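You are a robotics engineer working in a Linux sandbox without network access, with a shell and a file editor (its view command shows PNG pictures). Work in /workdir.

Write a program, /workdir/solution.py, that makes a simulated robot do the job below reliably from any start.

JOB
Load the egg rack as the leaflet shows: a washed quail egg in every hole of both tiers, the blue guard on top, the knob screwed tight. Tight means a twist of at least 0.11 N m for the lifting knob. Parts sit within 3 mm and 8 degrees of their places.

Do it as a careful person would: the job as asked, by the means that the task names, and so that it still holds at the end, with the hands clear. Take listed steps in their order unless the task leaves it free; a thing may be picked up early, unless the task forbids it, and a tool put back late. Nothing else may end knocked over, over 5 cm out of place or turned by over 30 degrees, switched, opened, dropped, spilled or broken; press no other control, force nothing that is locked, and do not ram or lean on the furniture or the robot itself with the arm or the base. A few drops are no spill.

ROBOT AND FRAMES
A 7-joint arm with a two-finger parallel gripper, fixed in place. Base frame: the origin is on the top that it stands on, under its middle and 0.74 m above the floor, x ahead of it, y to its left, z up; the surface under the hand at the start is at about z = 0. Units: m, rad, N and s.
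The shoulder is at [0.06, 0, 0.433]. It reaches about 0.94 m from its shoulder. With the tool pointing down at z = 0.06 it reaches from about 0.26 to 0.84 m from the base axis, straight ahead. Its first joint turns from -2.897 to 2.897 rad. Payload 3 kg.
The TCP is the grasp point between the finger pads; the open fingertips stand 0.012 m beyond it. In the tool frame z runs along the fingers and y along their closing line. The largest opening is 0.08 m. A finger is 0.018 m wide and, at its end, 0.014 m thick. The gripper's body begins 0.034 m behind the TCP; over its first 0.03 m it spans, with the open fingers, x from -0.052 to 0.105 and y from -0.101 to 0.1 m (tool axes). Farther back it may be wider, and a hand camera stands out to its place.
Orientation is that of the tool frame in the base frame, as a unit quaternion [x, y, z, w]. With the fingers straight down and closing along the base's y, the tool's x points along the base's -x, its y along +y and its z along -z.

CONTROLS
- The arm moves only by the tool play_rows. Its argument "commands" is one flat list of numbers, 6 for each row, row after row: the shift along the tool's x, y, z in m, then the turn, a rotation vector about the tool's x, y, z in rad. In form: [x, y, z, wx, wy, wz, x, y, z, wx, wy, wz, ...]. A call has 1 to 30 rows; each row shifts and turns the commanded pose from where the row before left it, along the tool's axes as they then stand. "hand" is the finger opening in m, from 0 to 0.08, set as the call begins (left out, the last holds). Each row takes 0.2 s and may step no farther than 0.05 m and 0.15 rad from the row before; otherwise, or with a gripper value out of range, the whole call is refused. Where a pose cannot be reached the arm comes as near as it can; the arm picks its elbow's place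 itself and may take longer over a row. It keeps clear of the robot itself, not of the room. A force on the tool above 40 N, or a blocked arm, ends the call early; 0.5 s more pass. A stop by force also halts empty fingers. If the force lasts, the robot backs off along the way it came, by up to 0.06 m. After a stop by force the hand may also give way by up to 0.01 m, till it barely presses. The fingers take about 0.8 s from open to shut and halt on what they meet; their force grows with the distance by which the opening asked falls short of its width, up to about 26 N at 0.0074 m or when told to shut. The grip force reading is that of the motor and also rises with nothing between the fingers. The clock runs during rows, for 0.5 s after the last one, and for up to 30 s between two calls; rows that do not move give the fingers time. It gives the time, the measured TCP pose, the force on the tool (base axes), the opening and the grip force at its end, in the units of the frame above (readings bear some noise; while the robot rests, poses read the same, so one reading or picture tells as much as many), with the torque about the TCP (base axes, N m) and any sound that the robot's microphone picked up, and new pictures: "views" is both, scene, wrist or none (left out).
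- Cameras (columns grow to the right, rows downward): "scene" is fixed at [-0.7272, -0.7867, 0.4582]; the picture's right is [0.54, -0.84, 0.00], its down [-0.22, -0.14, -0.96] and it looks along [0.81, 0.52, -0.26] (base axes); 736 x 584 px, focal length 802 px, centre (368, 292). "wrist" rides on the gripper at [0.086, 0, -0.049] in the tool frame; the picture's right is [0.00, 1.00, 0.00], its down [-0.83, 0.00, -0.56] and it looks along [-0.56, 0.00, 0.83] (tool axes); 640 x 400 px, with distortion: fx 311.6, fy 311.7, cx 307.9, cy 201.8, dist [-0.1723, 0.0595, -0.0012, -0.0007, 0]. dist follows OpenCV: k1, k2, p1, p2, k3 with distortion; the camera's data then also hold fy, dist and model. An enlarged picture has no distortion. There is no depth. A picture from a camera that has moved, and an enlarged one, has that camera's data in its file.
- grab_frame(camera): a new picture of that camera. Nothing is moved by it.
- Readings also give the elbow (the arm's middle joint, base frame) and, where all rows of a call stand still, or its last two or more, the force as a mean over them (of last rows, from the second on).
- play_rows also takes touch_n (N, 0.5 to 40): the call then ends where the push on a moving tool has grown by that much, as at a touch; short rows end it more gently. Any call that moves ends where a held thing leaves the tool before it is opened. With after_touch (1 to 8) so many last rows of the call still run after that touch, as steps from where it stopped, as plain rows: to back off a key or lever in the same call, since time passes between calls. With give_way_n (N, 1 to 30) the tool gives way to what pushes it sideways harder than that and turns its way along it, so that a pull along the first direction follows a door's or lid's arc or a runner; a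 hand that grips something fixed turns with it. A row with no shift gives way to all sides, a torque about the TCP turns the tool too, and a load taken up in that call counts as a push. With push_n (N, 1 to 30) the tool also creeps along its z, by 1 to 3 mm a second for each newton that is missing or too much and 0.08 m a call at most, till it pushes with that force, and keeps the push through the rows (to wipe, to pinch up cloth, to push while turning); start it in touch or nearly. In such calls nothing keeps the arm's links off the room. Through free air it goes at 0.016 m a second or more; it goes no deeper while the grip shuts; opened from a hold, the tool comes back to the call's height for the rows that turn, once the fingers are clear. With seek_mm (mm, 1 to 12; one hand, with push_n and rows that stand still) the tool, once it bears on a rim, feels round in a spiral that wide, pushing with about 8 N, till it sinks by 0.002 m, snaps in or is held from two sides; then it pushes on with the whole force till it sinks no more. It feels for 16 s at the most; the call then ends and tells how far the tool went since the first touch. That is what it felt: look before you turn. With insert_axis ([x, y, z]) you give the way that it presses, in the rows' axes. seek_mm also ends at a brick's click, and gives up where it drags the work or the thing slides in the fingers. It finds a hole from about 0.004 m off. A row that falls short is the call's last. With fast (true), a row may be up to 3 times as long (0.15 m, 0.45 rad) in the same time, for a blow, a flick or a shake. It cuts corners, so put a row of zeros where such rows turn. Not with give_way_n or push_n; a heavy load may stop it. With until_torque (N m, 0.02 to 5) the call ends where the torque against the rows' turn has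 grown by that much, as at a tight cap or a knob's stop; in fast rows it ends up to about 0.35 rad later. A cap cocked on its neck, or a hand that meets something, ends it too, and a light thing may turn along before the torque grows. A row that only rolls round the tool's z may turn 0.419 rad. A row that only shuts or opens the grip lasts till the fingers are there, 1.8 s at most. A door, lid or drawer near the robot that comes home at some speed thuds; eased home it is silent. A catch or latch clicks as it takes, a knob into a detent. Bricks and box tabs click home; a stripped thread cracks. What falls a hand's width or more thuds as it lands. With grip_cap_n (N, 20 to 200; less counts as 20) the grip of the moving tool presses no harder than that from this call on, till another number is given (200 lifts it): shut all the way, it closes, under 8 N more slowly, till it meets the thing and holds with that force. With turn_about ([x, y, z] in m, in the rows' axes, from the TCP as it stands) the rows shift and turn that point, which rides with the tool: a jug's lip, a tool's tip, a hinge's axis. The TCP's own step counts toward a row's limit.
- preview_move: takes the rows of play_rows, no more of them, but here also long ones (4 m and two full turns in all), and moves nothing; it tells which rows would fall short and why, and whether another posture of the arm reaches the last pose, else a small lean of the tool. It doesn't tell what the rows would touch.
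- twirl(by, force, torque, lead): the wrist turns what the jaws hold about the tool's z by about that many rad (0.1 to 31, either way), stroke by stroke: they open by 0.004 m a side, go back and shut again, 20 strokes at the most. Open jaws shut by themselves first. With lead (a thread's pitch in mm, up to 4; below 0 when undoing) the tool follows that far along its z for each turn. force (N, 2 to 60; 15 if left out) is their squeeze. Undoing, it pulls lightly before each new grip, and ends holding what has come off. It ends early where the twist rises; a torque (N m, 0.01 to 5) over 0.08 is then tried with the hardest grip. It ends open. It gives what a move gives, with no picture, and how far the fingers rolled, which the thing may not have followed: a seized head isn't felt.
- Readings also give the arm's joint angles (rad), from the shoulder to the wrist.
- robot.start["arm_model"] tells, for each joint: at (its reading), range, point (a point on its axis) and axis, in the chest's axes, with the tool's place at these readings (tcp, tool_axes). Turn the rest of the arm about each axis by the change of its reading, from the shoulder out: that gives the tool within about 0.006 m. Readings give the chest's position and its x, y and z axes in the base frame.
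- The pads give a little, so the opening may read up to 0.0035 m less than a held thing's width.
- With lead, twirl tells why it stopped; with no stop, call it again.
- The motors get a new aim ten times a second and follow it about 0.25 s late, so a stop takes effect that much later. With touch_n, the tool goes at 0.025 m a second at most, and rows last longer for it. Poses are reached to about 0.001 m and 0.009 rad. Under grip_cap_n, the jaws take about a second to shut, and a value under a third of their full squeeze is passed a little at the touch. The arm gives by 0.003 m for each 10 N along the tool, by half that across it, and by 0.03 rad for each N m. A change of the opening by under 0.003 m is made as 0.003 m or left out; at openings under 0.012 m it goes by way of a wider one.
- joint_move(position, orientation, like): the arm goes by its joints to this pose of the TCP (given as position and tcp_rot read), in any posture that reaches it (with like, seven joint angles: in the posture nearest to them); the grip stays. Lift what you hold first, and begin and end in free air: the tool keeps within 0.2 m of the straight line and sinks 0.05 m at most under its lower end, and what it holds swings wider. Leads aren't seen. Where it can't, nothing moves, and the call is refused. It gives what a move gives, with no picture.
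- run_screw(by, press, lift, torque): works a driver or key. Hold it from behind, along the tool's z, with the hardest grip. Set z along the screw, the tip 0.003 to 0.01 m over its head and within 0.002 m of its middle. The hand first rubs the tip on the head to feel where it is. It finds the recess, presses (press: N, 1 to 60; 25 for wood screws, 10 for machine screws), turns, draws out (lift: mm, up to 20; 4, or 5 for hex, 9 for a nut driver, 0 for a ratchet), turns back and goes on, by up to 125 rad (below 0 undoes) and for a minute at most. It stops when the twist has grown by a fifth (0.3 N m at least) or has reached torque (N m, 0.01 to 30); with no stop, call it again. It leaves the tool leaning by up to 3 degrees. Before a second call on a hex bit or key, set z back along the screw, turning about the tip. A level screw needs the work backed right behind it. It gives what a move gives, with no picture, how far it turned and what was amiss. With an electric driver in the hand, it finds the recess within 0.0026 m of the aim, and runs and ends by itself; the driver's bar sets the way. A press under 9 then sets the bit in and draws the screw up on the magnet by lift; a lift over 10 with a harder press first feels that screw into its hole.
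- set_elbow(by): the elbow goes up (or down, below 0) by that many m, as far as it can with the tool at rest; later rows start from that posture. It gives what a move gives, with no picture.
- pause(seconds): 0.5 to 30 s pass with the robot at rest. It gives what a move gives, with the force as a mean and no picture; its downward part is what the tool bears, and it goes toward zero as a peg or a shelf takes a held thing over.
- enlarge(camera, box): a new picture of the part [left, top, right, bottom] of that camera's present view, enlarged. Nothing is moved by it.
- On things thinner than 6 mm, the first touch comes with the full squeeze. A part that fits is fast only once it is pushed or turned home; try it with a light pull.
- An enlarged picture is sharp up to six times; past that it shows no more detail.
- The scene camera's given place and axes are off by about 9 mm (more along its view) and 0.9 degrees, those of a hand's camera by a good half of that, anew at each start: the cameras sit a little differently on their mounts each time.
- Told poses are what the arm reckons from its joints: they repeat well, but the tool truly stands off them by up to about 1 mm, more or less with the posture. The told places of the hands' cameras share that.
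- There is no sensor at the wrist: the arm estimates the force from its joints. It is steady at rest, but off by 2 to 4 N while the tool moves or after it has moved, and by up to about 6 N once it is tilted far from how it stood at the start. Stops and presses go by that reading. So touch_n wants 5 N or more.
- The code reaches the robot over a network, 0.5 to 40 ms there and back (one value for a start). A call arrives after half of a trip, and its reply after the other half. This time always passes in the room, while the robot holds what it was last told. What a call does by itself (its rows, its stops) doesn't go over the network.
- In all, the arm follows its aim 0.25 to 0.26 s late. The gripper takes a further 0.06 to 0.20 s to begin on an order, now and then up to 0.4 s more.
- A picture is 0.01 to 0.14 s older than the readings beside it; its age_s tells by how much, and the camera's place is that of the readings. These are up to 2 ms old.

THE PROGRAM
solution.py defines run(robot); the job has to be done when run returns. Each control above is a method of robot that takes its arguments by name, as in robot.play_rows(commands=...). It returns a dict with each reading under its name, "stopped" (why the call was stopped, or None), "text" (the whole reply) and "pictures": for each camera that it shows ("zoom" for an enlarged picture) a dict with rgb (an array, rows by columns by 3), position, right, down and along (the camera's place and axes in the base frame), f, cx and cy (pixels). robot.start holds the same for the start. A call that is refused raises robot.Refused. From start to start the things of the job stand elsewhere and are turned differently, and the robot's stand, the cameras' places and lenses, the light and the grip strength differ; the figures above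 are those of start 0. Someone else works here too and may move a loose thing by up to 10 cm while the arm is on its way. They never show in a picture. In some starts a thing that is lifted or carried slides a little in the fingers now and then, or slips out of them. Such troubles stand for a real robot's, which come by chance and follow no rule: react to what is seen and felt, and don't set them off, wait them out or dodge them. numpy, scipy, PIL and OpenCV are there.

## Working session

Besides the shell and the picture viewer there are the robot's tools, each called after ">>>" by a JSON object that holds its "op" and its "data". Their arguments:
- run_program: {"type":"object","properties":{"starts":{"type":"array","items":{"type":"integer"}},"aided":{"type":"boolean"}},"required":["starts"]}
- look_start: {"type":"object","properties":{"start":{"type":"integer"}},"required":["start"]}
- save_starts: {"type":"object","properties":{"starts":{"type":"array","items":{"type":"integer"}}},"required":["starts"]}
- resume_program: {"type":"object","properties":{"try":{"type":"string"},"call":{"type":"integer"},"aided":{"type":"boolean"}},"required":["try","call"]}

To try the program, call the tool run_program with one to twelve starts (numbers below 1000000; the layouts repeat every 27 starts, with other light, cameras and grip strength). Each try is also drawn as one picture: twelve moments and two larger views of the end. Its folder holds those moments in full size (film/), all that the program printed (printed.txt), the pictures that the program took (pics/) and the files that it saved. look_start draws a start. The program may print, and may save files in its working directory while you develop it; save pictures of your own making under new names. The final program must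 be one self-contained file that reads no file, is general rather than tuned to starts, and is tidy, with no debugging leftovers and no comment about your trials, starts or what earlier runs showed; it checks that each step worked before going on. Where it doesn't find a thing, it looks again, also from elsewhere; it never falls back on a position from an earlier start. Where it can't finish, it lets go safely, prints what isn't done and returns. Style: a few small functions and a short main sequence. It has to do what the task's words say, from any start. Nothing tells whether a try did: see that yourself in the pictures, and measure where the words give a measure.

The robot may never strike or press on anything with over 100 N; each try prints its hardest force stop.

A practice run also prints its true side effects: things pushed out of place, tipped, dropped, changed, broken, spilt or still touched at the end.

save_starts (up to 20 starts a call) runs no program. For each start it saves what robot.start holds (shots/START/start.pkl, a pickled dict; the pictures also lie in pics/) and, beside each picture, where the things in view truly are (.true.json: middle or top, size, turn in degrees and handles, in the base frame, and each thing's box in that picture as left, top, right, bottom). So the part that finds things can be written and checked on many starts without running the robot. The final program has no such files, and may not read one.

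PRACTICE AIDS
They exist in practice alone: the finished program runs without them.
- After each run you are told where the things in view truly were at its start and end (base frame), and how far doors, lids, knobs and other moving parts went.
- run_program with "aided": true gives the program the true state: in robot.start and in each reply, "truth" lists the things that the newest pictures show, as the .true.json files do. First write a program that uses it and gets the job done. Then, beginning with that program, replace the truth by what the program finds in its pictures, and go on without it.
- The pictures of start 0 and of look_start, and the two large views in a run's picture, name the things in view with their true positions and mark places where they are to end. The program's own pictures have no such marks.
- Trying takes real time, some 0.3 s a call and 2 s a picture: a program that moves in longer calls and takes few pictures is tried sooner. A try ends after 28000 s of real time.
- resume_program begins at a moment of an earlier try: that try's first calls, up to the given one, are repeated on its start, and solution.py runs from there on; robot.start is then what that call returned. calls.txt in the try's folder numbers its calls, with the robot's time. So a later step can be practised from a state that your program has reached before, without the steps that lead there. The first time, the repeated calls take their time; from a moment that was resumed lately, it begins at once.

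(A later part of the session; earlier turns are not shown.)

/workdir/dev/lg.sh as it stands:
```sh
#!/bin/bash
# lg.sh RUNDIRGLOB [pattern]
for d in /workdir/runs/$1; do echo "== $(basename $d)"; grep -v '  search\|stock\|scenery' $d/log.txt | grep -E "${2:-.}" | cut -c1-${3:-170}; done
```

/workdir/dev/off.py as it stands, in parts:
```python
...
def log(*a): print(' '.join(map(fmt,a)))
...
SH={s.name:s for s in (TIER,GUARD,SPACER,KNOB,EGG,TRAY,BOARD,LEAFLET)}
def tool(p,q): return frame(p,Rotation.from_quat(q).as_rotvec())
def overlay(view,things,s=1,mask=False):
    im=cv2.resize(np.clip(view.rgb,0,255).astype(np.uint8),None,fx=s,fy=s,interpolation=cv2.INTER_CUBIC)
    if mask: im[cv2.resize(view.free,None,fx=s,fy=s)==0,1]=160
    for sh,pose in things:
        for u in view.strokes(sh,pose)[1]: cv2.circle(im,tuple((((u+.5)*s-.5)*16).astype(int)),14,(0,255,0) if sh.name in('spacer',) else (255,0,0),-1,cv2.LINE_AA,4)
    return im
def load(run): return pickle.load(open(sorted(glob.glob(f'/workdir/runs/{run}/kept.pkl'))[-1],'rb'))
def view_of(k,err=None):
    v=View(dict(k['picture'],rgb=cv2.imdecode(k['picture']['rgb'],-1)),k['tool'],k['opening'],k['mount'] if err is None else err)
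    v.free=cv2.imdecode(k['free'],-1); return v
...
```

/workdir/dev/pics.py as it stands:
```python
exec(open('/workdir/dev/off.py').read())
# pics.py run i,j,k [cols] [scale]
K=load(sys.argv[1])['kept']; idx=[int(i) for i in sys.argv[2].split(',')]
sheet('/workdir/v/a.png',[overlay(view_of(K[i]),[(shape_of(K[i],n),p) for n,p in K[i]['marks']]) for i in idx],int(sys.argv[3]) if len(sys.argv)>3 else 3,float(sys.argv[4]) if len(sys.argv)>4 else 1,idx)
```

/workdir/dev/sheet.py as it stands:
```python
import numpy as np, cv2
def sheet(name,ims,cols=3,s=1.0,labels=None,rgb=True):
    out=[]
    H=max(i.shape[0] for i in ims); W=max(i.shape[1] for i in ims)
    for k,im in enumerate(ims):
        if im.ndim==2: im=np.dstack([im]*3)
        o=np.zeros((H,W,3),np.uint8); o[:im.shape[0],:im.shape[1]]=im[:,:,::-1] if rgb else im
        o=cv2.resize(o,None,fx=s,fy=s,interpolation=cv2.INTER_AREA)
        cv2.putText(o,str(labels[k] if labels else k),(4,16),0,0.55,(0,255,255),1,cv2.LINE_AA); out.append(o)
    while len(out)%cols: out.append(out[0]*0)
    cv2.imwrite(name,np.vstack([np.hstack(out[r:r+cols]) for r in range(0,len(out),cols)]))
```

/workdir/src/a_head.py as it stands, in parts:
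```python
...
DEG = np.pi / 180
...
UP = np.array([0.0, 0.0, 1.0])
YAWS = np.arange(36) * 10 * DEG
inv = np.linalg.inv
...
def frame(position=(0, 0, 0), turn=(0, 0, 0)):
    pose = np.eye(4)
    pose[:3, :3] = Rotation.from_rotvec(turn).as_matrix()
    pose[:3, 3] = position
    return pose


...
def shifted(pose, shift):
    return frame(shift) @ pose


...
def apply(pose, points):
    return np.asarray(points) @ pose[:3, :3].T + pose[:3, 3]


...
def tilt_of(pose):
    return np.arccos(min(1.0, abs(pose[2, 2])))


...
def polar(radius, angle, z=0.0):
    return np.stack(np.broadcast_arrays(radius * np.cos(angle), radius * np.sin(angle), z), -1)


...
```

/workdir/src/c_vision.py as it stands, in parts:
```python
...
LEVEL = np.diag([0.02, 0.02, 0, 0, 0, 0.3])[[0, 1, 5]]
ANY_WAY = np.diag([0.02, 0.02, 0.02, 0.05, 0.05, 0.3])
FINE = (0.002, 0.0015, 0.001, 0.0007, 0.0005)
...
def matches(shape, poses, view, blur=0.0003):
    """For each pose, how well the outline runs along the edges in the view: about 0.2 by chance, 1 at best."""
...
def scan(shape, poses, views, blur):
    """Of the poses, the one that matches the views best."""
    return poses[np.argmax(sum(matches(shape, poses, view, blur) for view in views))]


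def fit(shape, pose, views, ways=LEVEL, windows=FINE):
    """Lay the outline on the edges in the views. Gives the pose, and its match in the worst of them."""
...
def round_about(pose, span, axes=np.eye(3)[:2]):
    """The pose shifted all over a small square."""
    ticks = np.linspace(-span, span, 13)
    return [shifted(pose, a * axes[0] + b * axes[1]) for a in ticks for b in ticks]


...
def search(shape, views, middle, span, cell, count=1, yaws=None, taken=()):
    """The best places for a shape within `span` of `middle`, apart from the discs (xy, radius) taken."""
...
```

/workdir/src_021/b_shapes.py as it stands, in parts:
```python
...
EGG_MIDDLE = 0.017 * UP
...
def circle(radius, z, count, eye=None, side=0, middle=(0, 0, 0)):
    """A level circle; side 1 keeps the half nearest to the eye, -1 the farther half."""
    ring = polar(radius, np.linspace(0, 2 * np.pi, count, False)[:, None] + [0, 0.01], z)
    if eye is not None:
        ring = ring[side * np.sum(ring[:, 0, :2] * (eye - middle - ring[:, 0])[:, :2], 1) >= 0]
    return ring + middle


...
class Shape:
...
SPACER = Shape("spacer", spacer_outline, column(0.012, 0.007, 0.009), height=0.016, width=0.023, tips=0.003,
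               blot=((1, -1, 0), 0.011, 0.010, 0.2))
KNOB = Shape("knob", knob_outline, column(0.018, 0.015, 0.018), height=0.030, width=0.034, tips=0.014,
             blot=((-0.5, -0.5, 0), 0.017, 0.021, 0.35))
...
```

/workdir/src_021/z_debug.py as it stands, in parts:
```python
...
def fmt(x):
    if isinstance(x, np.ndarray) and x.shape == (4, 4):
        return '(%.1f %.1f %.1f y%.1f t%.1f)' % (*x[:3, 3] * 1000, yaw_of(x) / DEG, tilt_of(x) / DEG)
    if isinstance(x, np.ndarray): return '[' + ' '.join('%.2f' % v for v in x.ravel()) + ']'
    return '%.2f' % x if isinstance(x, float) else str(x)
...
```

View /workdir/v/a.png

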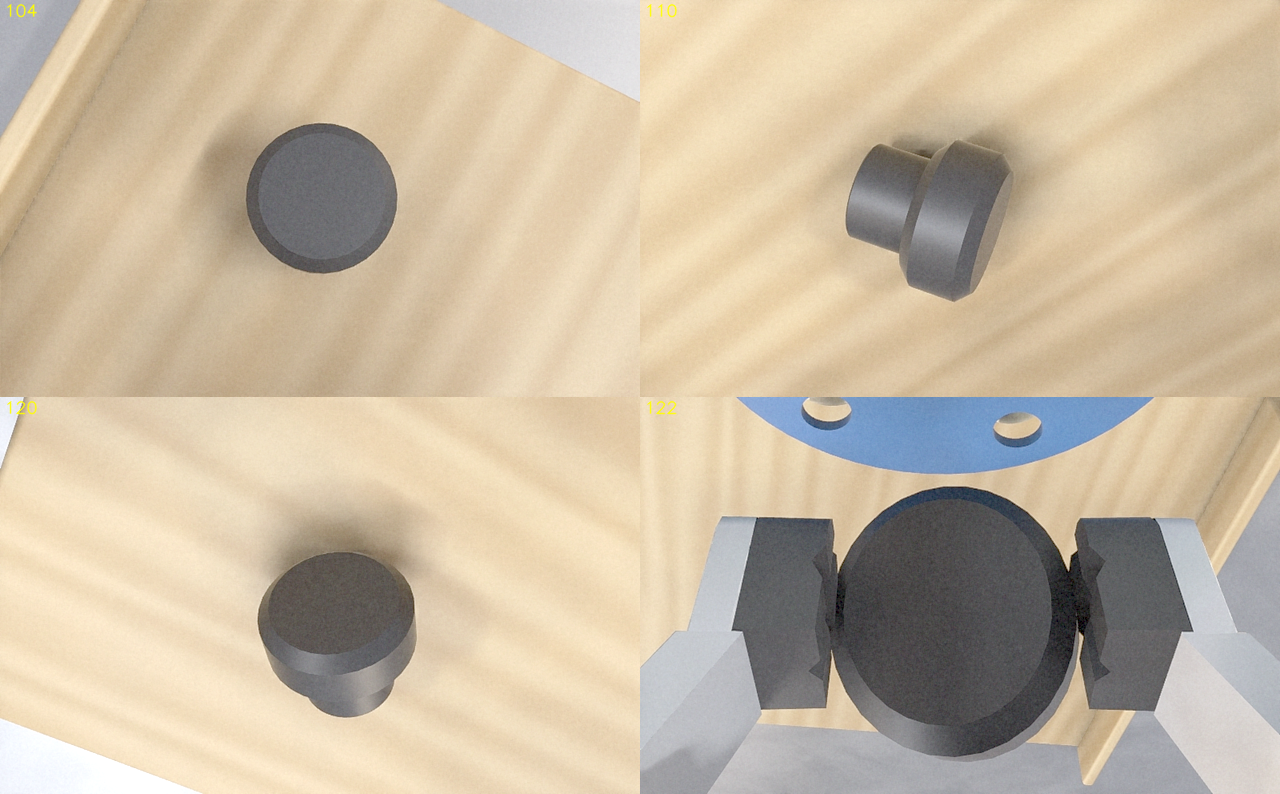

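```bash
cd /workdir && dev/lg.sh 022_start75 '^5[4-9][0-9] ' 150 | cut -c1-130 | head -40; dev/lg.sh 022_start60 '^(4[5-9][0-9]|5[0-2][0-9]) ' 150 | cut -c1-130 | head -50;  dev/lg.sh 022_start60 'make out' 150
```

```text
== 022_start75
540   fits 0.68
540 held egg shift [0.07 0.06 0.27] turn [-0.00 0.00 -0.00] match 0.68 width 25.30 pic 92
543   lowered egg [0.71 -0.49 1.08] [-1.90 -0.50 4.50]
548 placed egg [-1.39 -0.35 0.00] 0.74 pic 93
548   speckles 0.89 (363.5 362.3 68.3 y-97.0 t11.2)
548 grasp egg 3.24 1.39 (363.5 362.3 68.3 y-97.0 t11.2) yaw 120.00 lean 10.00 [0.87 0.29 0.00 2.52 0.02 0.31 0.47] offset 0
553 sight egg (363.6 362.4 68.3 y-97.0 t11.2) match 0.68 moved 0.19 pic 94
553   speckles 0.91 (363.8 362.1 68.3 y-97.2 t11.2)
556   at grasp [0.11 0.15 0.66] [1.90 -0.30 1.50]
557   gripped 25.50 [2.00 -0.10 1.60]
558 TROUBLE the egg stood askew
561 place 0.99 [0.78 0.35 0.08 2.43 0.32 0.44 0.90]
566 sight rack (326.6 331.4 0.0 y-19.9 t0.0) match 0.79 moved 0.16 pic 96
568   fits 0.75
568 held egg shift [-0.18 0.07 0.32] turn [-0.00 0.00 0.00] match 0.75 width 25.50 pic 97
571   lowered egg [0.02 0.19 -0.68] [0.30 1.40 1.40]
576 placed egg [-0.43 -0.32 0.00] 0.81 pic 98
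576   speckles 0.93 (361.9 360.5 68.0 y-139.0 t1.6)
580 placed egg [-0.42 0.08 0.00] 0.84 pic 99
580   speckles 0.75 (289.1 301.5 68.1 y165.6 t5.6)
580 grasp egg 2.99 1.39 (289.1 301.5 68.1 y165.6 t5.6) yaw 200.00 lean 0.00 [0.73 0.16 0.16 2.71 0.12 0.34 0.68] offset 0
584 sight egg (289.6 301.6 68.1 y165.6 t5.6) match 0.79 moved 0.47 pic 100
584   speckles 0.38 (290.2 301.7 68.0 y167.4 t3.5)
584 TROUBLE the egg is not where it was
591 placed egg [-0.15 0.13 0.00] 0.82 pic 102
591   speckles 0.75 (289.4 301.8 68.1 y165.6 t5.5)
591 grasp egg 3.35 1.52 (289.4 301.8 68.1 y165.6 t5.5) yaw 200.00 lean 0.00 [0.72 0.16 0.17 2.72 0.13 0.33 0.66] offset 0
595 sight egg (289.5 301.7 68.1 y165.6 t5.5) match 0.78 moved 0.09 pic 103
595   speckles 0.39 (290.5 301.9 68.0 y167.7 t2.5)
595 TROUBLE the egg is not where it was
== 022_start60
452 sight rack (382.0 88.9 0.0 y30.7 t0.0) match 0.82 moved 0.34 pic 81
454   fits 0.74
454 held egg shift [0.13 0.77 -0.90] turn [-0.00 0.00 0.00] match 0.74 width 25.30 pic 82
457   lowered egg [0.13 0.68 -0.50] [1.30 0.10 -0.60]
462 placed egg [-0.03 0.56 0.00] 0.79 pic 83
462   speckles 0.94 (343.2 64.3 68.1 y178.0 t5.1)
462 grasp egg 2.62 1.60 (343.2 64.3 68.1 y178.0 t5.1) yaw 340.00 lean 20.00 [1.87 0.49 -0.96 2.77 2.66 -0.04 1.83] offset 0
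467 sight egg (343.2 64.5 68.1 y178.0 t5.1) match 0.78 moved 0.18 pic 84
467   speckles 0.87 (343.2 64.7 68.1 y178.0 t4.7)
467   raised 0.91
470   at grasp [1.06 0.46 -0.27] [-0.50 0.10 1.30]
471   gripped 25.40 [-0.60 0.20 1.20]
472 TROUBLE the egg stood askew
475 place 0.88 [1.62 0.42 -0.93 2.75 2.58 0.04 1.68]
480 sight rack (382.2 89.0 0.0 y30.0 t0.0) match 0.78 moved 0.29 pic 86
482   fits 0.75
482 held egg shift [-0.30 0.11 -1.70] turn [-0.00 -0.00 -0.00] match 0.75 width 25.30 pic 87
485   lowered egg [-0.44 0.34 0.13] [1.50 1.20 -0.30]
490 placed egg [1.53 0.81 0.00] 0.76 pic 88
490   speckles 0.92 (340.6 63.8 68.4 y179.3 t13.1)
490 grasp egg 3.01 1.64 (340.6 63.8 68.4 y179.3 t13.1) yaw 80.00 lean 20.00 [0.13 -0.01 0.07 2.94 0.66 0.35 1.33] offset 0
496 sight egg (340.4 63.9 68.4 y179.3 t13.1) match 0.79 moved 0.24 pic 89
496   speckles 0.95 (339.7 64.4 68.5 y-178.3 t14.0)
496   raised 4.32
499   at grasp [-0.29 0.29 0.92] [0.10 0.80 0.90]
500   gripped 25.00 [-0.10 0.70 0.90]
501 TROUBLE the egg stood askew
504 place 0.67 [0.11 0.03 0.18 2.92 1.47 0.31 0.60]
508 sight rack (382.2 88.6 0.0 y27.6 t0.0) match 0.80 moved 0.43 pic 91
510   fits 0.75
510 held egg shift [0.29 1.60 0.54] turn [0.00 0.00 -0.00] match 0.75 width 25.00 pic 92
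513   lowered egg [-0.04 0.09 0.14] [2.50 -0.20 0.70]
518 placed egg [0.51 0.12 0.00] 0.77 pic 93
518   speckles 0.94 (340.7 66.7 68.0 y175.9 t4.0)
518 grasp egg 1.52 1.29 (317.9 326.6 13.0 y0.0 t0.0) yaw 40.00 lean 20.00 [0.86 0.50 0.02 2.30 0.08 0.69 0.10] offset 0
524 sight egg (318.0 326.3 13.0 y0.0 t0.0) match 0.78 moved 0.29 pic 94
527   at grasp [-0.61 -0.69 -0.25] [0.70 1.30 0.70]
528   gripped 25.30 [0.50 1.30 1.10]
529 place 0.67 [0.02 0.13 0.06 2.76 0.47 0.55 0.34]
== 022_start60
115 TROUBLE can't make out the egg in the hand
123 TROUBLE can't make out the egg in the hand
133 TROUBLE can't make out the egg in the hand
```

```bash
cd /workdir && dev/lg.sh 022_start60 '^ ?(9[0-9]|1[0-5][0-9]) ' 150 | cut -c1-130 | head -30; python3 dev/pics.py 022_start60 22,25,28,32 4 0.6; cp v/a.png v/b.png; dev/lg.sh 022_start75 'pic (7[0-9]|10[4-9])$' 130; python3 dev/pics.py 022_start75 99,100,103,105 4 0.6; python3 -c "
import cv2,numpy as np
a,b=cv2.imread('v/a.png'),cv2.imread('v/b.png'); w=min(a.shape[1],b.shape[1]); cv2.imwrite('v/a.png',np.vstack([b[:,:w],a[:,:w]]))"
```

```text
== 022_start60
 93 placed tier [-0.11 0.05 0.00] 0.85 pic 21
 93 grasp egg 1.52 1.37 (265.9 378.6 13.0 y0.0 t0.0) yaw 40.00 lean 20.00 [0.79 0.53 0.21 2.26 -0.01 0.70 0.31] offset 0
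 98 sight egg (265.8 377.9 13.0 y0.0 t0.0) match 0.75 moved 0.75 pic 22
101   at grasp [-0.55 0.18 0.35] [1.10 0.00 2.00]
102   gripped 25.30 [1.10 0.60 1.90]
103 place 0.94 [0.11 0.06 0.19 2.91 1.52 0.30 0.55]
103   route 33 9
113 sight rack (382.3 88.5 0.0 y30.7 t0.0) match 0.85 moved 0.10 pic 23
115   fits 0.32
115 held egg shift [0.74 4.15 -3.37] turn [-0.00 0.00 -0.00] match 0.32 width 24.00 pic 24
115 TROUBLE can't make out the egg in the hand
118 place 1.03 [0.09 0.05 0.18 2.92 1.33 0.33 0.54]
121 sight rack (382.4 88.3 0.0 y30.8 t0.0) match 0.81 moved 0.18 pic 26
123   fits 0.32
123 held egg shift [0.02 4.38 -2.94] turn [-0.00 0.00 0.00] match 0.32 width 24.00 pic 27
123 TROUBLE can't make out the egg in the hand
126 place 1.13 [1.60 0.41 -0.92 2.75 2.57 0.03 1.67]
131 sight rack (382.4 88.5 0.0 y30.7 t0.0) match 0.86 moved 0.17 pic 29
133   fits 0.38
133 held egg shift [3.73 -1.34 -4.04] turn [-0.00 0.00 0.00] match 0.38 width 24.00 pic 30
133 TROUBLE can't make out the egg in the hand
142 NOTE play_rows ["stopped in row 10: touch [266.70 379.40 52.60]
143 set down (265.8 377.9 13.0 y0.0 t0.0)
144 grasp egg 1.69 1.46 (265.8 377.9 13.0 y0.0 t0.0) yaw 40.00 lean 10.00 [1.02 0.44 0.03 2.43 0.11 0.43 0.25] offset 0
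149 sight egg (265.1 380.4 13.0 y0.0 t0.0) match 0.70 moved 2.67 pic 32
149   speckles 0.81 (265.1 375.4 13.5 y3.9 t14.5)
149   raised 6.03
152   at grasp [0.74 0.55 0.01] [0.40 1.50 0.80]
153   gripped 25.30 [0.20 1.40 0.90]
== 022_start75
403 sight egg (213.4 641.2 13.0 y0.0 t0.0) match 0.80 moved 1.14 pic 70
413 sight rack (326.6 331.7 0.0 y-18.6 t0.0) match 0.78 moved 0.41 pic 71
415 held egg shift [0.26 0.15 0.03] turn [0.00 -0.00 -0.00] match 0.76 width 25.50 pic 72
423 placed egg [-0.04 0.01 0.00] 0.75 pic 73
428 sight egg (266.4 640.6 13.0 y0.0 t0.0) match 0.77 moved 1.30 pic 74
438 sight rack (326.6 331.4 0.0 y-18.9 t0.0) match 0.78 moved 0.38 pic 75
440 held egg shift [0.09 -0.26 -0.22] turn [-0.00 -0.00 0.00] match 0.73 width 25.30 pic 76
448 placed egg [-0.32 0.51 0.00] 0.78 pic 77
453 sight egg (315.9 535.8 13.0 y0.0 t0.0) match 0.74 moved 0.73 pic 78
463 sight rack (326.4 331.9 0.0 y-18.8 t0.0) match 0.81 moved 0.54 pic 79
602 placed egg [0.14 0.28 0.00] 0.84 pic 105
605 placed egg [-0.75 -0.00 0.00] 0.80 pic 106
608 placed egg [-0.16 -0.00 0.00] 0.85 pic 107
611 placed egg [-0.57 -0.30 0.00] 0.80 pic 108
614 placed egg [0.05 -0.44 0.00] 0.81 pic 109
```

View /workdir/v/a.png

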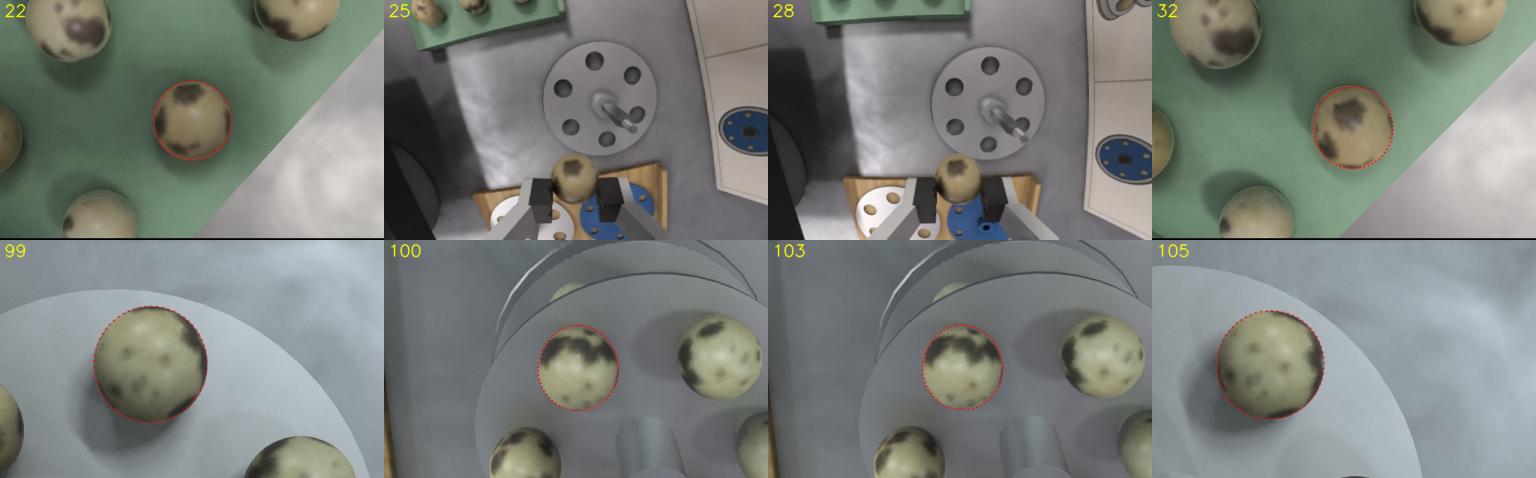

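```bash
cd /workdir && cat > dev/pass2.py <<'EOF'
exec(open('/workdir/dev/off.py').read())
import re
R=[]
for d in sorted(glob.glob('/workdir/runs/'+sys.argv[1])):
    K=pickle.load(open(d+'/kept.pkl','rb'))['kept']; L=open(d+'/log.txt').read().split('\n')
    for i,l in enumerate(L):
        g=re.search(r'(placed|sight) egg.* pic (\d+)',l)
        if g and 'speckles' in L[i+1]:
            k=K[int(g[2])]; T=k['truth'] or []; T=T['things'] if isinstance(T,dict) else T; p=k['marks'][0][1]
            T=[t for t in T if 'quail' in t['name'] and np.linalg.norm(t['centre']-apply(p,EGG_MIDDLE))<0.008]
            s=re.search(r'speckles (\S+) .* t(\S+)\)',L[i+1])
            if T: R.append((0 if 'lowered' in L[i-1] or 'lowered' in L[i-2] else 1 if g[1]=='placed' else 2,T[0]['tilt'],float(s[2]),float(s[1])))
R=np.array(R)
for k,n in enumerate(('first','second','repick')):
    r=R[R[:,0]==k]; e=r[:,2]-r[:,1]
    print(n,len(r),'bias %.2f rms %.2f'%(e.mean(),np.sqrt((e**2).mean())),'scores',np.percentile(r[:,3],[0,5,50]),'worst',r[np.argsort(-abs(e))[:6],1:].tolist())
EOF
python3 dev/pass2.py '022*'
```

```text
first 170 bias 0.20 rms 0.81 scores [0.45 0.73 0.93] worst [[4.0, 1.5, 0.85], [5.0, 7.0, 0.93], [15.0, 13.1, 0.92], [3.0, 1.1, 0.94], [2.0, 3.8, 0.75], [3.0, 4.7, 0.97]]
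second 135 bias 0.29 rms 0.98 scores [0.52 0.76 0.91] worst [[1.0, 3.6, 0.71], [3.0, 5.6, 0.75], [0.0, 2.5, 0.86], [1.0, 3.5, 0.94], [3.0, 5.5, 0.75], [4.0, 1.8, 0.88]]
repick 41 bias 0.24 rms 0.89 scores [0.38 0.7  0.92] worst [[18.0, 14.5, 0.81], [2.0, 3.7, 0.7], [3.0, 4.3, 0.96], [5.0, 6.2, 0.95], [4.0, 5.2, 0.9], [4.0, 5.2, 0.89]]
```

```bash
cd /workdir && grep -h "held knob" runs/01[5-9]*/log.txt runs/02*/log.txt | awk '{print $5,$6,$7,$10,$13}' | tr -d '[]' | awk '{s=sqrt($1*$1+$2*$2); if (s>1.2 || $4>2 || $4<-2 || $5<0.62) print}' ; echo; grep -h "held spacer" runs/01[5-9]*/log.txt runs/02*/log.txt | awk '{print $5,$6,$7,$10,$13}' | tr -d '[]' | awk '{s=sqrt($1*$1+$2*$2); if (s>1.5 || $4>3 || $4<-3 || $5<0.6) print}'; for n in knob spacer; do grep -h "sight $n" runs/01[89]*/log.txt runs/02*/log.txt | grep -o 'match [0-9.]*' | cut -d' ' -f2 | sort | tr '\n' ' '; echo; done; grep -c "held knob" runs/01[5-9]*/log.txt runs/02*/log.txt | awk -F: '{s+=$2} END {print s}'
```

```text
-4.98 -0.00 2.10 4.25 0.50
-1.83 1.06 -1.44 -0.91 0.68
18.93 3.25 -1.80 -26.36 0.65

-1.39 0.81 -0.02 0.41 0.79
0.18 0.38 0.38 0.47 0.47 0.67 0.67 0.71 0.71 0.72 0.73 0.73 0.73 0.74 0.74 0.75 0.75 0.75 0.75 0.75 0.76 0.76 0.76 0.76 0.76 0.77 0.77 0.77 0.79 0.80 0.80 0.82 0.86 0.86 0.86 0.86 0.90 0.92 0.94 0.98 
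0.75 0.83 0.83 0.83 0.83 0.83 0.83 0.83 0.83 0.83 0.83 0.84 0.84 0.84 0.84 0.84 0.84 0.84 0.84 0.84 0.84 0.85 0.85 0.85 0.85 0.85 0.85 0.85 0.87 0.90 0.90 0.93 
41
```

```bash
cd /workdir && cat > /tmp/sil.py <<'EOF'
def lathed(rings):
    """Points on the rings (radius, z) of a turned part."""
    radii, heights = np.transpose(rings)[..., None]
    return polar(radii, YAWS, heights).reshape(-1, 3)


def silhouette(pieces, eye):
    """The outline of a part that is made of convex pieces, each given by points on it."""
    across = np.linalg.svd(eye[None])[2][1:]

    def flat(points):
        return ((points - eye) @ across.T / ((eye - points) @ eye)[:, None]).astype(np.float32)

    hulls = [piece[cv2.convexHull(flat(piece), returnPoints=False).ravel()] for piece in pieces]
    strokes = []
    for hull in hulls:
        loop = np.vstack([hull, hull[:1]])
        run = np.r_[0, np.cumsum(np.linalg.norm(np.diff(flat(loop), axis=0), axis=1))]
        marks = (np.arange(56)[:, None] + [0, 0.1]) * run[-1] / 56
        ends = np.stack([np.interp(marks, run, values) for values in loop.T], -1)
        others = [flat(other) for other in hulls if other is not hull]
        strokes.append(ends[[all(cv2.pointPolygonTest(other, point, False) < 0 for other in others)
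                             for point in flat(ends[:, 0]).tolist()]])
    return np.vstack(strokes)
EOF
cat > /tmp/d.py <<'EOF'
exec(open('/workdir/dev/off.py').read()); exec(open('/tmp/sil.py').read())
K=load('022_start57')['kept']; V=[view_of(K[i]) for i in (110,120)]
def mk(neck,lo=0.014,rl=0.014,h0=0.017):
    P=[lathed([(neck-0.0007,0),(neck,0.0007),(neck,0.015)]),lathed([(rl,lo),(0.017,h0),(0.017,0.027),(0.014,0.030)])]
    return Shape('knob',lambda eye:silhouette(P,eye),None,period=1),np.vstack(P)
def resting(P,spot,turn):
    pose=turn@frame(-0.015*UP); return shifted(pose,spot-apply(pose,P)[:,2].min()*UP)
sh,P=mk(0.011)
t0=time.time()
G=[resting(P,np.array([0.641+a,0.243+b,0.01]),frame(turn=y*UP)@frame(turn=(0,70*DEG,0))) for y in YAWS[::2] for a in np.arange(-.008,.009,.002) for b in np.arange(-.008,.009,.002)]
p=scan(sh,G,V[:1],0.0007); print(len(G),time.time()-t0,fmt(p))
p,m=fit(sh,p,V,ANY_WAY*[1,1,1,4,4,1],(0.004,0.003)+FINE); print(fmt(p),m,apply(p,P)[:,2].min())
for neck in (0.0095,0.010,0.0105,0.011,0.0115):
  for lo,rl,h0 in ((0.014,0.014,0.017),(0.013,0.014,0.016),(0.014,0.011,0.017),(0.015,0.015,0.017)):
    sh,P=mk(neck,lo,rl,h0); q,m=fit(sh,p,V,ANY_WAY*[1,1,1,4,4,1]); print(neck,lo,rl,h0,fmt(q),'%.2f %.2f'%tuple(matches(sh,[q],v)[0] for v in V),'%.1f'%(apply(q,P)[:,2].min()*1000))
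sh,P=mk(0.0105); q,m=fit(sh,p,V,ANY_WAY*[1,1,1,4,4,1])
for v in V: v.rgb=np.clip(v.rgb/255*1.6,0,1)**0.55*255
sheet('/workdir/v/a.png',[overlay(v,[(sh,q)],2)[150:700,300:1000] for v in V],2,1,[0,1])
EOF
python3 /tmp/d.py
```

```text
1458 0.5746715068817139 (659.8 227.9 20.2 y140.0 t70.0)
(658.9 226.1 20.5 y124.2 t71.4) 0.7757272051468619 0.00984399470111762
0.0095 0.014 0.014 0.017 (659.0 226.2 20.3 y132.9 t71.1) 0.59 0.61 9.7
0.0095 0.013 0.014 0.016 (660.1 225.7 22.4 y140.1 t78.6) 0.56 0.78 8.9
0.0095 0.014 0.011 0.017 (659.9 226.6 20.0 y118.0 t71.0) 0.61 0.63 9.5
0.0095 0.015 0.015 0.017 (659.5 226.4 20.2 y127.5 t71.1) 0.62 0.61 9.7
0.01 0.014 0.014 0.017 (659.8 226.0 21.4 y125.0 t74.4) 0.62 0.82 9.6
0.01 0.013 0.014 0.016 (659.6 225.9 22.0 y90.2 t77.1) 0.58 0.83 9.0
0.01 0.014 0.011 0.017 (659.8 226.0 21.4 y125.7 t74.5) 0.62 0.81 9.6
0.01 0.015 0.015 0.017 (659.8 226.0 21.4 y127.2 t74.2) 0.62 0.81 9.6
0.0105 0.014 0.014 0.017 (659.3 226.0 21.0 y132.2 t73.0) 0.74 0.83 9.7
0.0105 0.013 0.014 0.016 (659.2 226.0 21.1 y128.3 t73.4) 0.69 0.84 9.4
0.0105 0.014 0.011 0.017 (659.2 225.9 21.1 y130.7 t73.3) 0.73 0.84 9.7
0.0105 0.015 0.015 0.017 (659.4 226.2 20.7 y132.7 t72.2) 0.76 0.82 9.8
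0.011 0.014 0.014 0.017 (658.9 226.1 20.5 y153.7 t71.4) 0.77 0.82 9.8
0.011 0.013 0.014 0.016 (658.9 226.1 20.5 y151.8 t71.2) 0.71 0.81 9.6
0.011 0.014 0.011 0.017 (658.9 226.1 20.6 y159.6 t71.5) 0.77 0.82 9.8
0.011 0.015 0.015 0.017 (658.9 226.1 20.5 y159.8 t71.3) 0.77 0.82 9.9
0.0115 0.014 0.014 0.017 (658.7 226.2 20.2 y-174.7 t70.6) 0.70 0.80 9.6
0.0115 0.013 0.014 0.016 (658.9 226.3 20.3 y-173.9 t71.2) 0.68 0.80 9.4
0.0115 0.014 0.011 0.017 (658.8 226.3 20.2 y-164.8 t70.8) 0.71 0.80 9.6
0.0115 0.015 0.015 0.017 (658.6 226.1 20.2 y178.5 t70.4) 0.71 0.79 9.6
```

View /workdir/v/a.png

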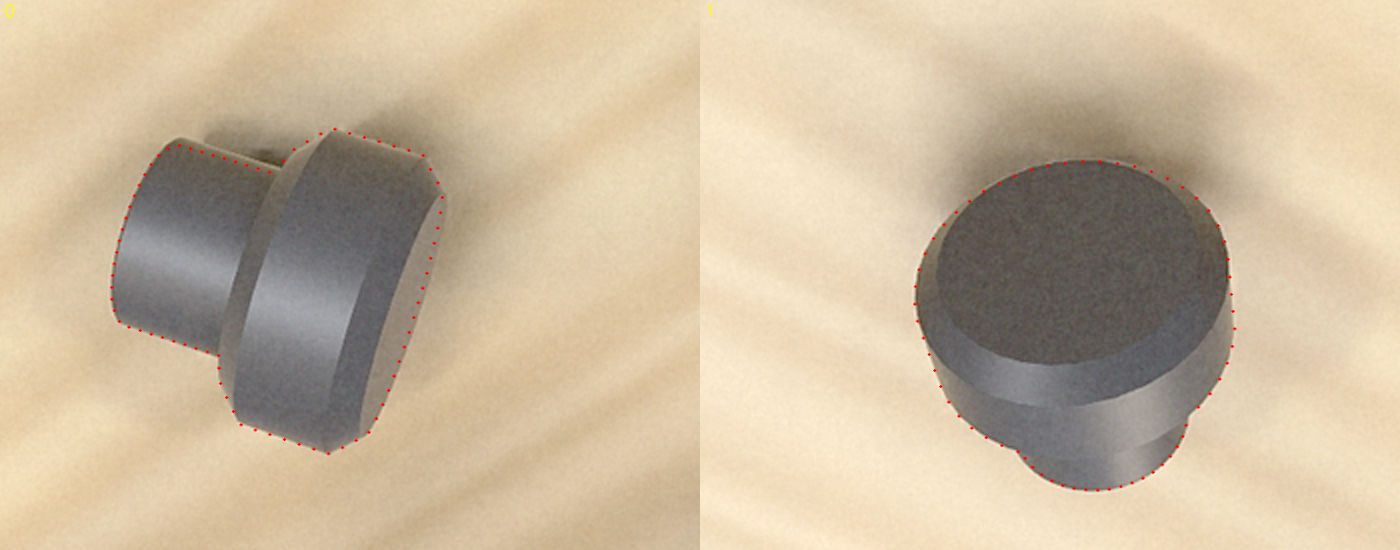

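```bash
cd /workdir && cat > /tmp/e.py <<'EOF'
exec(open('/workdir/dev/off.py').read()); exec(open('/tmp/sil.py').read())
from dataclasses import replace
KP=[lathed([(0.0103,0),(0.011,0.0007),(0.011,0.015)]),lathed([(0.014,0.014),(0.017,0.017),(0.017,0.027),(0.014,0.030)])]
SP=[lathed([(0.011,0),(0.0115,0.0005),(0.0115,0.0155),(0.011,0.016)])]
NEW={'knob':replace(KNOB,outline=lambda eye:silhouette(KP,eye)),'spacer':replace(SPACER,outline=lambda eye:silhouette(SP,eye))}
R={}
for d in sorted(glob.glob('/workdir/runs/02[12]*')):
    K=pickle.load(open(d+'/kept.pkl','rb'))['kept']
    for i,k in enumerate(K):
        if len(k['marks'])==1 and k['marks'][0][0] in NEW and 'dist' not in k['picture']:
            n,p=k['marks'][0]; v=view_of(k); kind='held' if k['held'] else 'placed' if p[2,3]>0.03 else 'sight'
            ways=LEVEL
            if kind=='held':
                along, across = v.tool[:3, [0, 2]].T, v.tool[:3, 1]
                ways = np.vstack([np.c_[0.003 * along, 0 * along], np.r_[0, 0, 0, 0.02 * across]])
                g=scan(NEW[n],round_about(v.tool@k['held'][1],0.004,along),[v],0.0003); q,m=fit(NEW[n],g,[v],ways,FINE[2:])
            else: q,m=fit(NEW[n],scan(NEW[n],round_about(p,0.006),[v],0.0005),[v])
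            m0=matches(SH[n],[p],v)[0]
            if m0>0.55: R.setdefault((n,kind),[]).append((m0,m,np.linalg.norm((q-p)[:2,3])*1000,(q-p)[2,3]*1000,tilt_of(p)/DEG,tilt_of(q)/DEG))
for k,r in R.items():
    r=np.array(r); print(k,len(r)); print('  min',r.min(0),'\n  med',np.median(r,0),'\n  max',r.max(0))
EOF
python3 /tmp/e.py
```

```text
('spacer', 'sight') 24
  min [0.83 0.79 0.01 0.   0.   0.  ] 
  med [0.84 0.81 0.05 0.   0.   0.  ] 
  max [0.85 0.82 0.12 0.   0.   0.  ]
('spacer', 'held') 23
  min [ 0.67  0.62  0.   -1.81  0.08  0.11] 
  med [ 0.79  0.76  0.05 -0.    0.27  0.73] 
  max [ 0.8   0.77  2.13  4.59  1.44 15.98]
('spacer', 'placed') 23
  min [0.65 0.67 0.   0.   0.   0.  ] 
  med [0.7  0.71 0.02 0.   0.   0.  ] 
  max [0.81 0.83 0.08 0.   0.   0.  ]
('knob', 'sight') 25
  min [0.67 0.79 0.03 0.   0.   0.  ] 
  med [0.75 0.84 0.1  0.   0.   0.  ] 
  max [0.82 0.85 0.14 0.   0.   0.  ]
('knob', 'placed') 21
  min [0.71 0.79 0.06 0.   0.   0.  ] 
  med [0.78 0.84 0.28 0.   0.   0.  ] 
  max [0.82 0.85 0.38 0.   0.   0.  ]
('knob', 'held') 21
  min [0.62 0.41 0.15 0.07 0.01 0.09] 
  med [0.67 0.8  0.95 0.42 0.23 0.58] 
  max [ 0.7   0.82 17.24  4.46 26.35  2.69]
```

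```bash
cd /workdir && cat > /tmp/e.py <<'EOF'
exec(open('/workdir/dev/off.py').read()); exec(open('/tmp/sil.py').read())
from dataclasses import replace
KP=[lathed([(0.0103,0),(0.011,0.0007),(0.011,0.015)]),lathed([(0.014,0.014),(0.017,0.017),(0.017,0.027),(0.014,0.030)])]
SP=[lathed([(0.011,0),(0.0115,0.0005),(0.0115,0.0155),(0.011,0.016)])]
NEW={'knob':replace(KNOB,outline=lambda eye:np.vstack([silhouette(KP,eye),circle(0.014,0.030,16*int(eye[2]>0.05),eye,1)])),'spacer':replace(SPACER,outline=lambda eye:np.vstack([silhouette(SP,eye),circle(0.0062, 0.0147, 32*int(eye[2]>0.05), eye, 1)]))}
ims=[]
for d in sorted(glob.glob('/workdir/runs/022*')):
    K=pickle.load(open(d+'/kept.pkl','rb'))['kept']
    for i,k in enumerate(K):
        if len(k['marks'])==1 and k['marks'][0][0] in NEW and 'dist' not in k['picture'] and k['held']:
            n,p=k['marks'][0]; v=view_of(k)
            along, across = v.tool[:3, [0, 2]].T, v.tool[:3, 1]
            ways = np.vstack([np.c_[0.003 * along, 0 * along], np.r_[0, 0, 0, 0.02 * across]])
            g=scan(NEW[n],round_about(v.tool@k['held'][1],0.004,along),[v],0.0003); q,m=fit(NEW[n],g,[v],ways,FINE[2:])
            f=lambda p:((inv(v.tool)@p-k['held'][1])[[0,2],3]*1000,round(tilt_of(p)/DEG,1))
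            print(d[-2:],n,'old',*f(p),'%.2f'%matches(SH[n],[p],v)[0],'new',*f(q),'%.2f'%m)
            if n=='knob' and len(ims)<4:
                v.rgb=np.clip(v.rgb/255*1.6,0,1)**0.55*255; ims+=[overlay(v,[(SH[n],p)]),overlay(v,[(NEW[n],q)])]
sheet('/workdir/v/a.png',ims,2,1,[0,1,2,3])
EOF
python3 /tmp/e.py | sort -k2,2
```

```text
29 knob old [-0.71  0.79] 0.1 0.69 new [0.23 0.37] 0.3 0.83
42 knob old [-0.64  0.45] 0.0 0.69 new [0.39 0.04] 0.4 0.80
45 knob old [-0.43  5.04] 0.4 0.68 new [0.39 4.67] 0.3 0.78
48 knob old [-0.11  0.4 ] 0.1 0.67 new [0.37 0.22] 0.3 0.78
52 knob old [-0.63  0.89] 0.2 0.68 new [0.28 0.49] 0.6 0.79
57 knob old [-19.19   1.92] 26.4 0.65 new [-1.37 -2.95] 0.3 0.37
60 knob old [-0.44  0.35] 0.1 0.67 new [ 0.51 -0.05] 0.6 0.82
63 knob old [-0.71  0.16] 0.1 0.66 new [ 0.45 -0.3 ] 0.4 0.79
66 knob old [-0.77  0.23] 0.4 0.70 new [ 0.26 -0.27] 0.9 0.79
75 knob old [-0.38  0.44] 0.4 0.65 new [0.53 0.06] 0.0 0.82
29 spacer old [0.02 0.47] 0.5 0.80 new [0.09 0.39] 0.3 0.80
35 spacer old [-0.73  0.8 ] 0.4 0.80 new [-0.54  0.72] 0.2 0.80
42 spacer old [1.46 0.41] 0.5 0.79 new [1.63 0.34] 0.7 0.78
45 spacer old [0.21 0.11] 0.1 0.80 new [0.38 0.02] 0.1 0.81
48 spacer old [-0.22  0.32] 0.1 0.79 new [-0.07  0.23] 0.1 0.81
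52 spacer old [-0.38  0.6 ] 0.3 0.80 new [-0.25  0.52] 0.1 0.81
57 spacer old [-0.24 -0.06] 0.3 0.79 new [ 0.02 -0.19] 0.1 0.80
60 spacer old [ 0.42 -0.1 ] 0.7 0.80 new [ 0.52 -0.15] 0.6 0.81
63 spacer old [-0.15 -0.38] 0.1 0.80 new [ 0.01 -0.47] 0.1 0.80
66 spacer old [-0.05 -0.09] 0.4 0.78 new [ 0.16 -0.17] 0.2 0.80
75 spacer old [ 0.16 -0.13] 0.6 0.79 new [ 0.36 -0.26] 0.5 0.80
```

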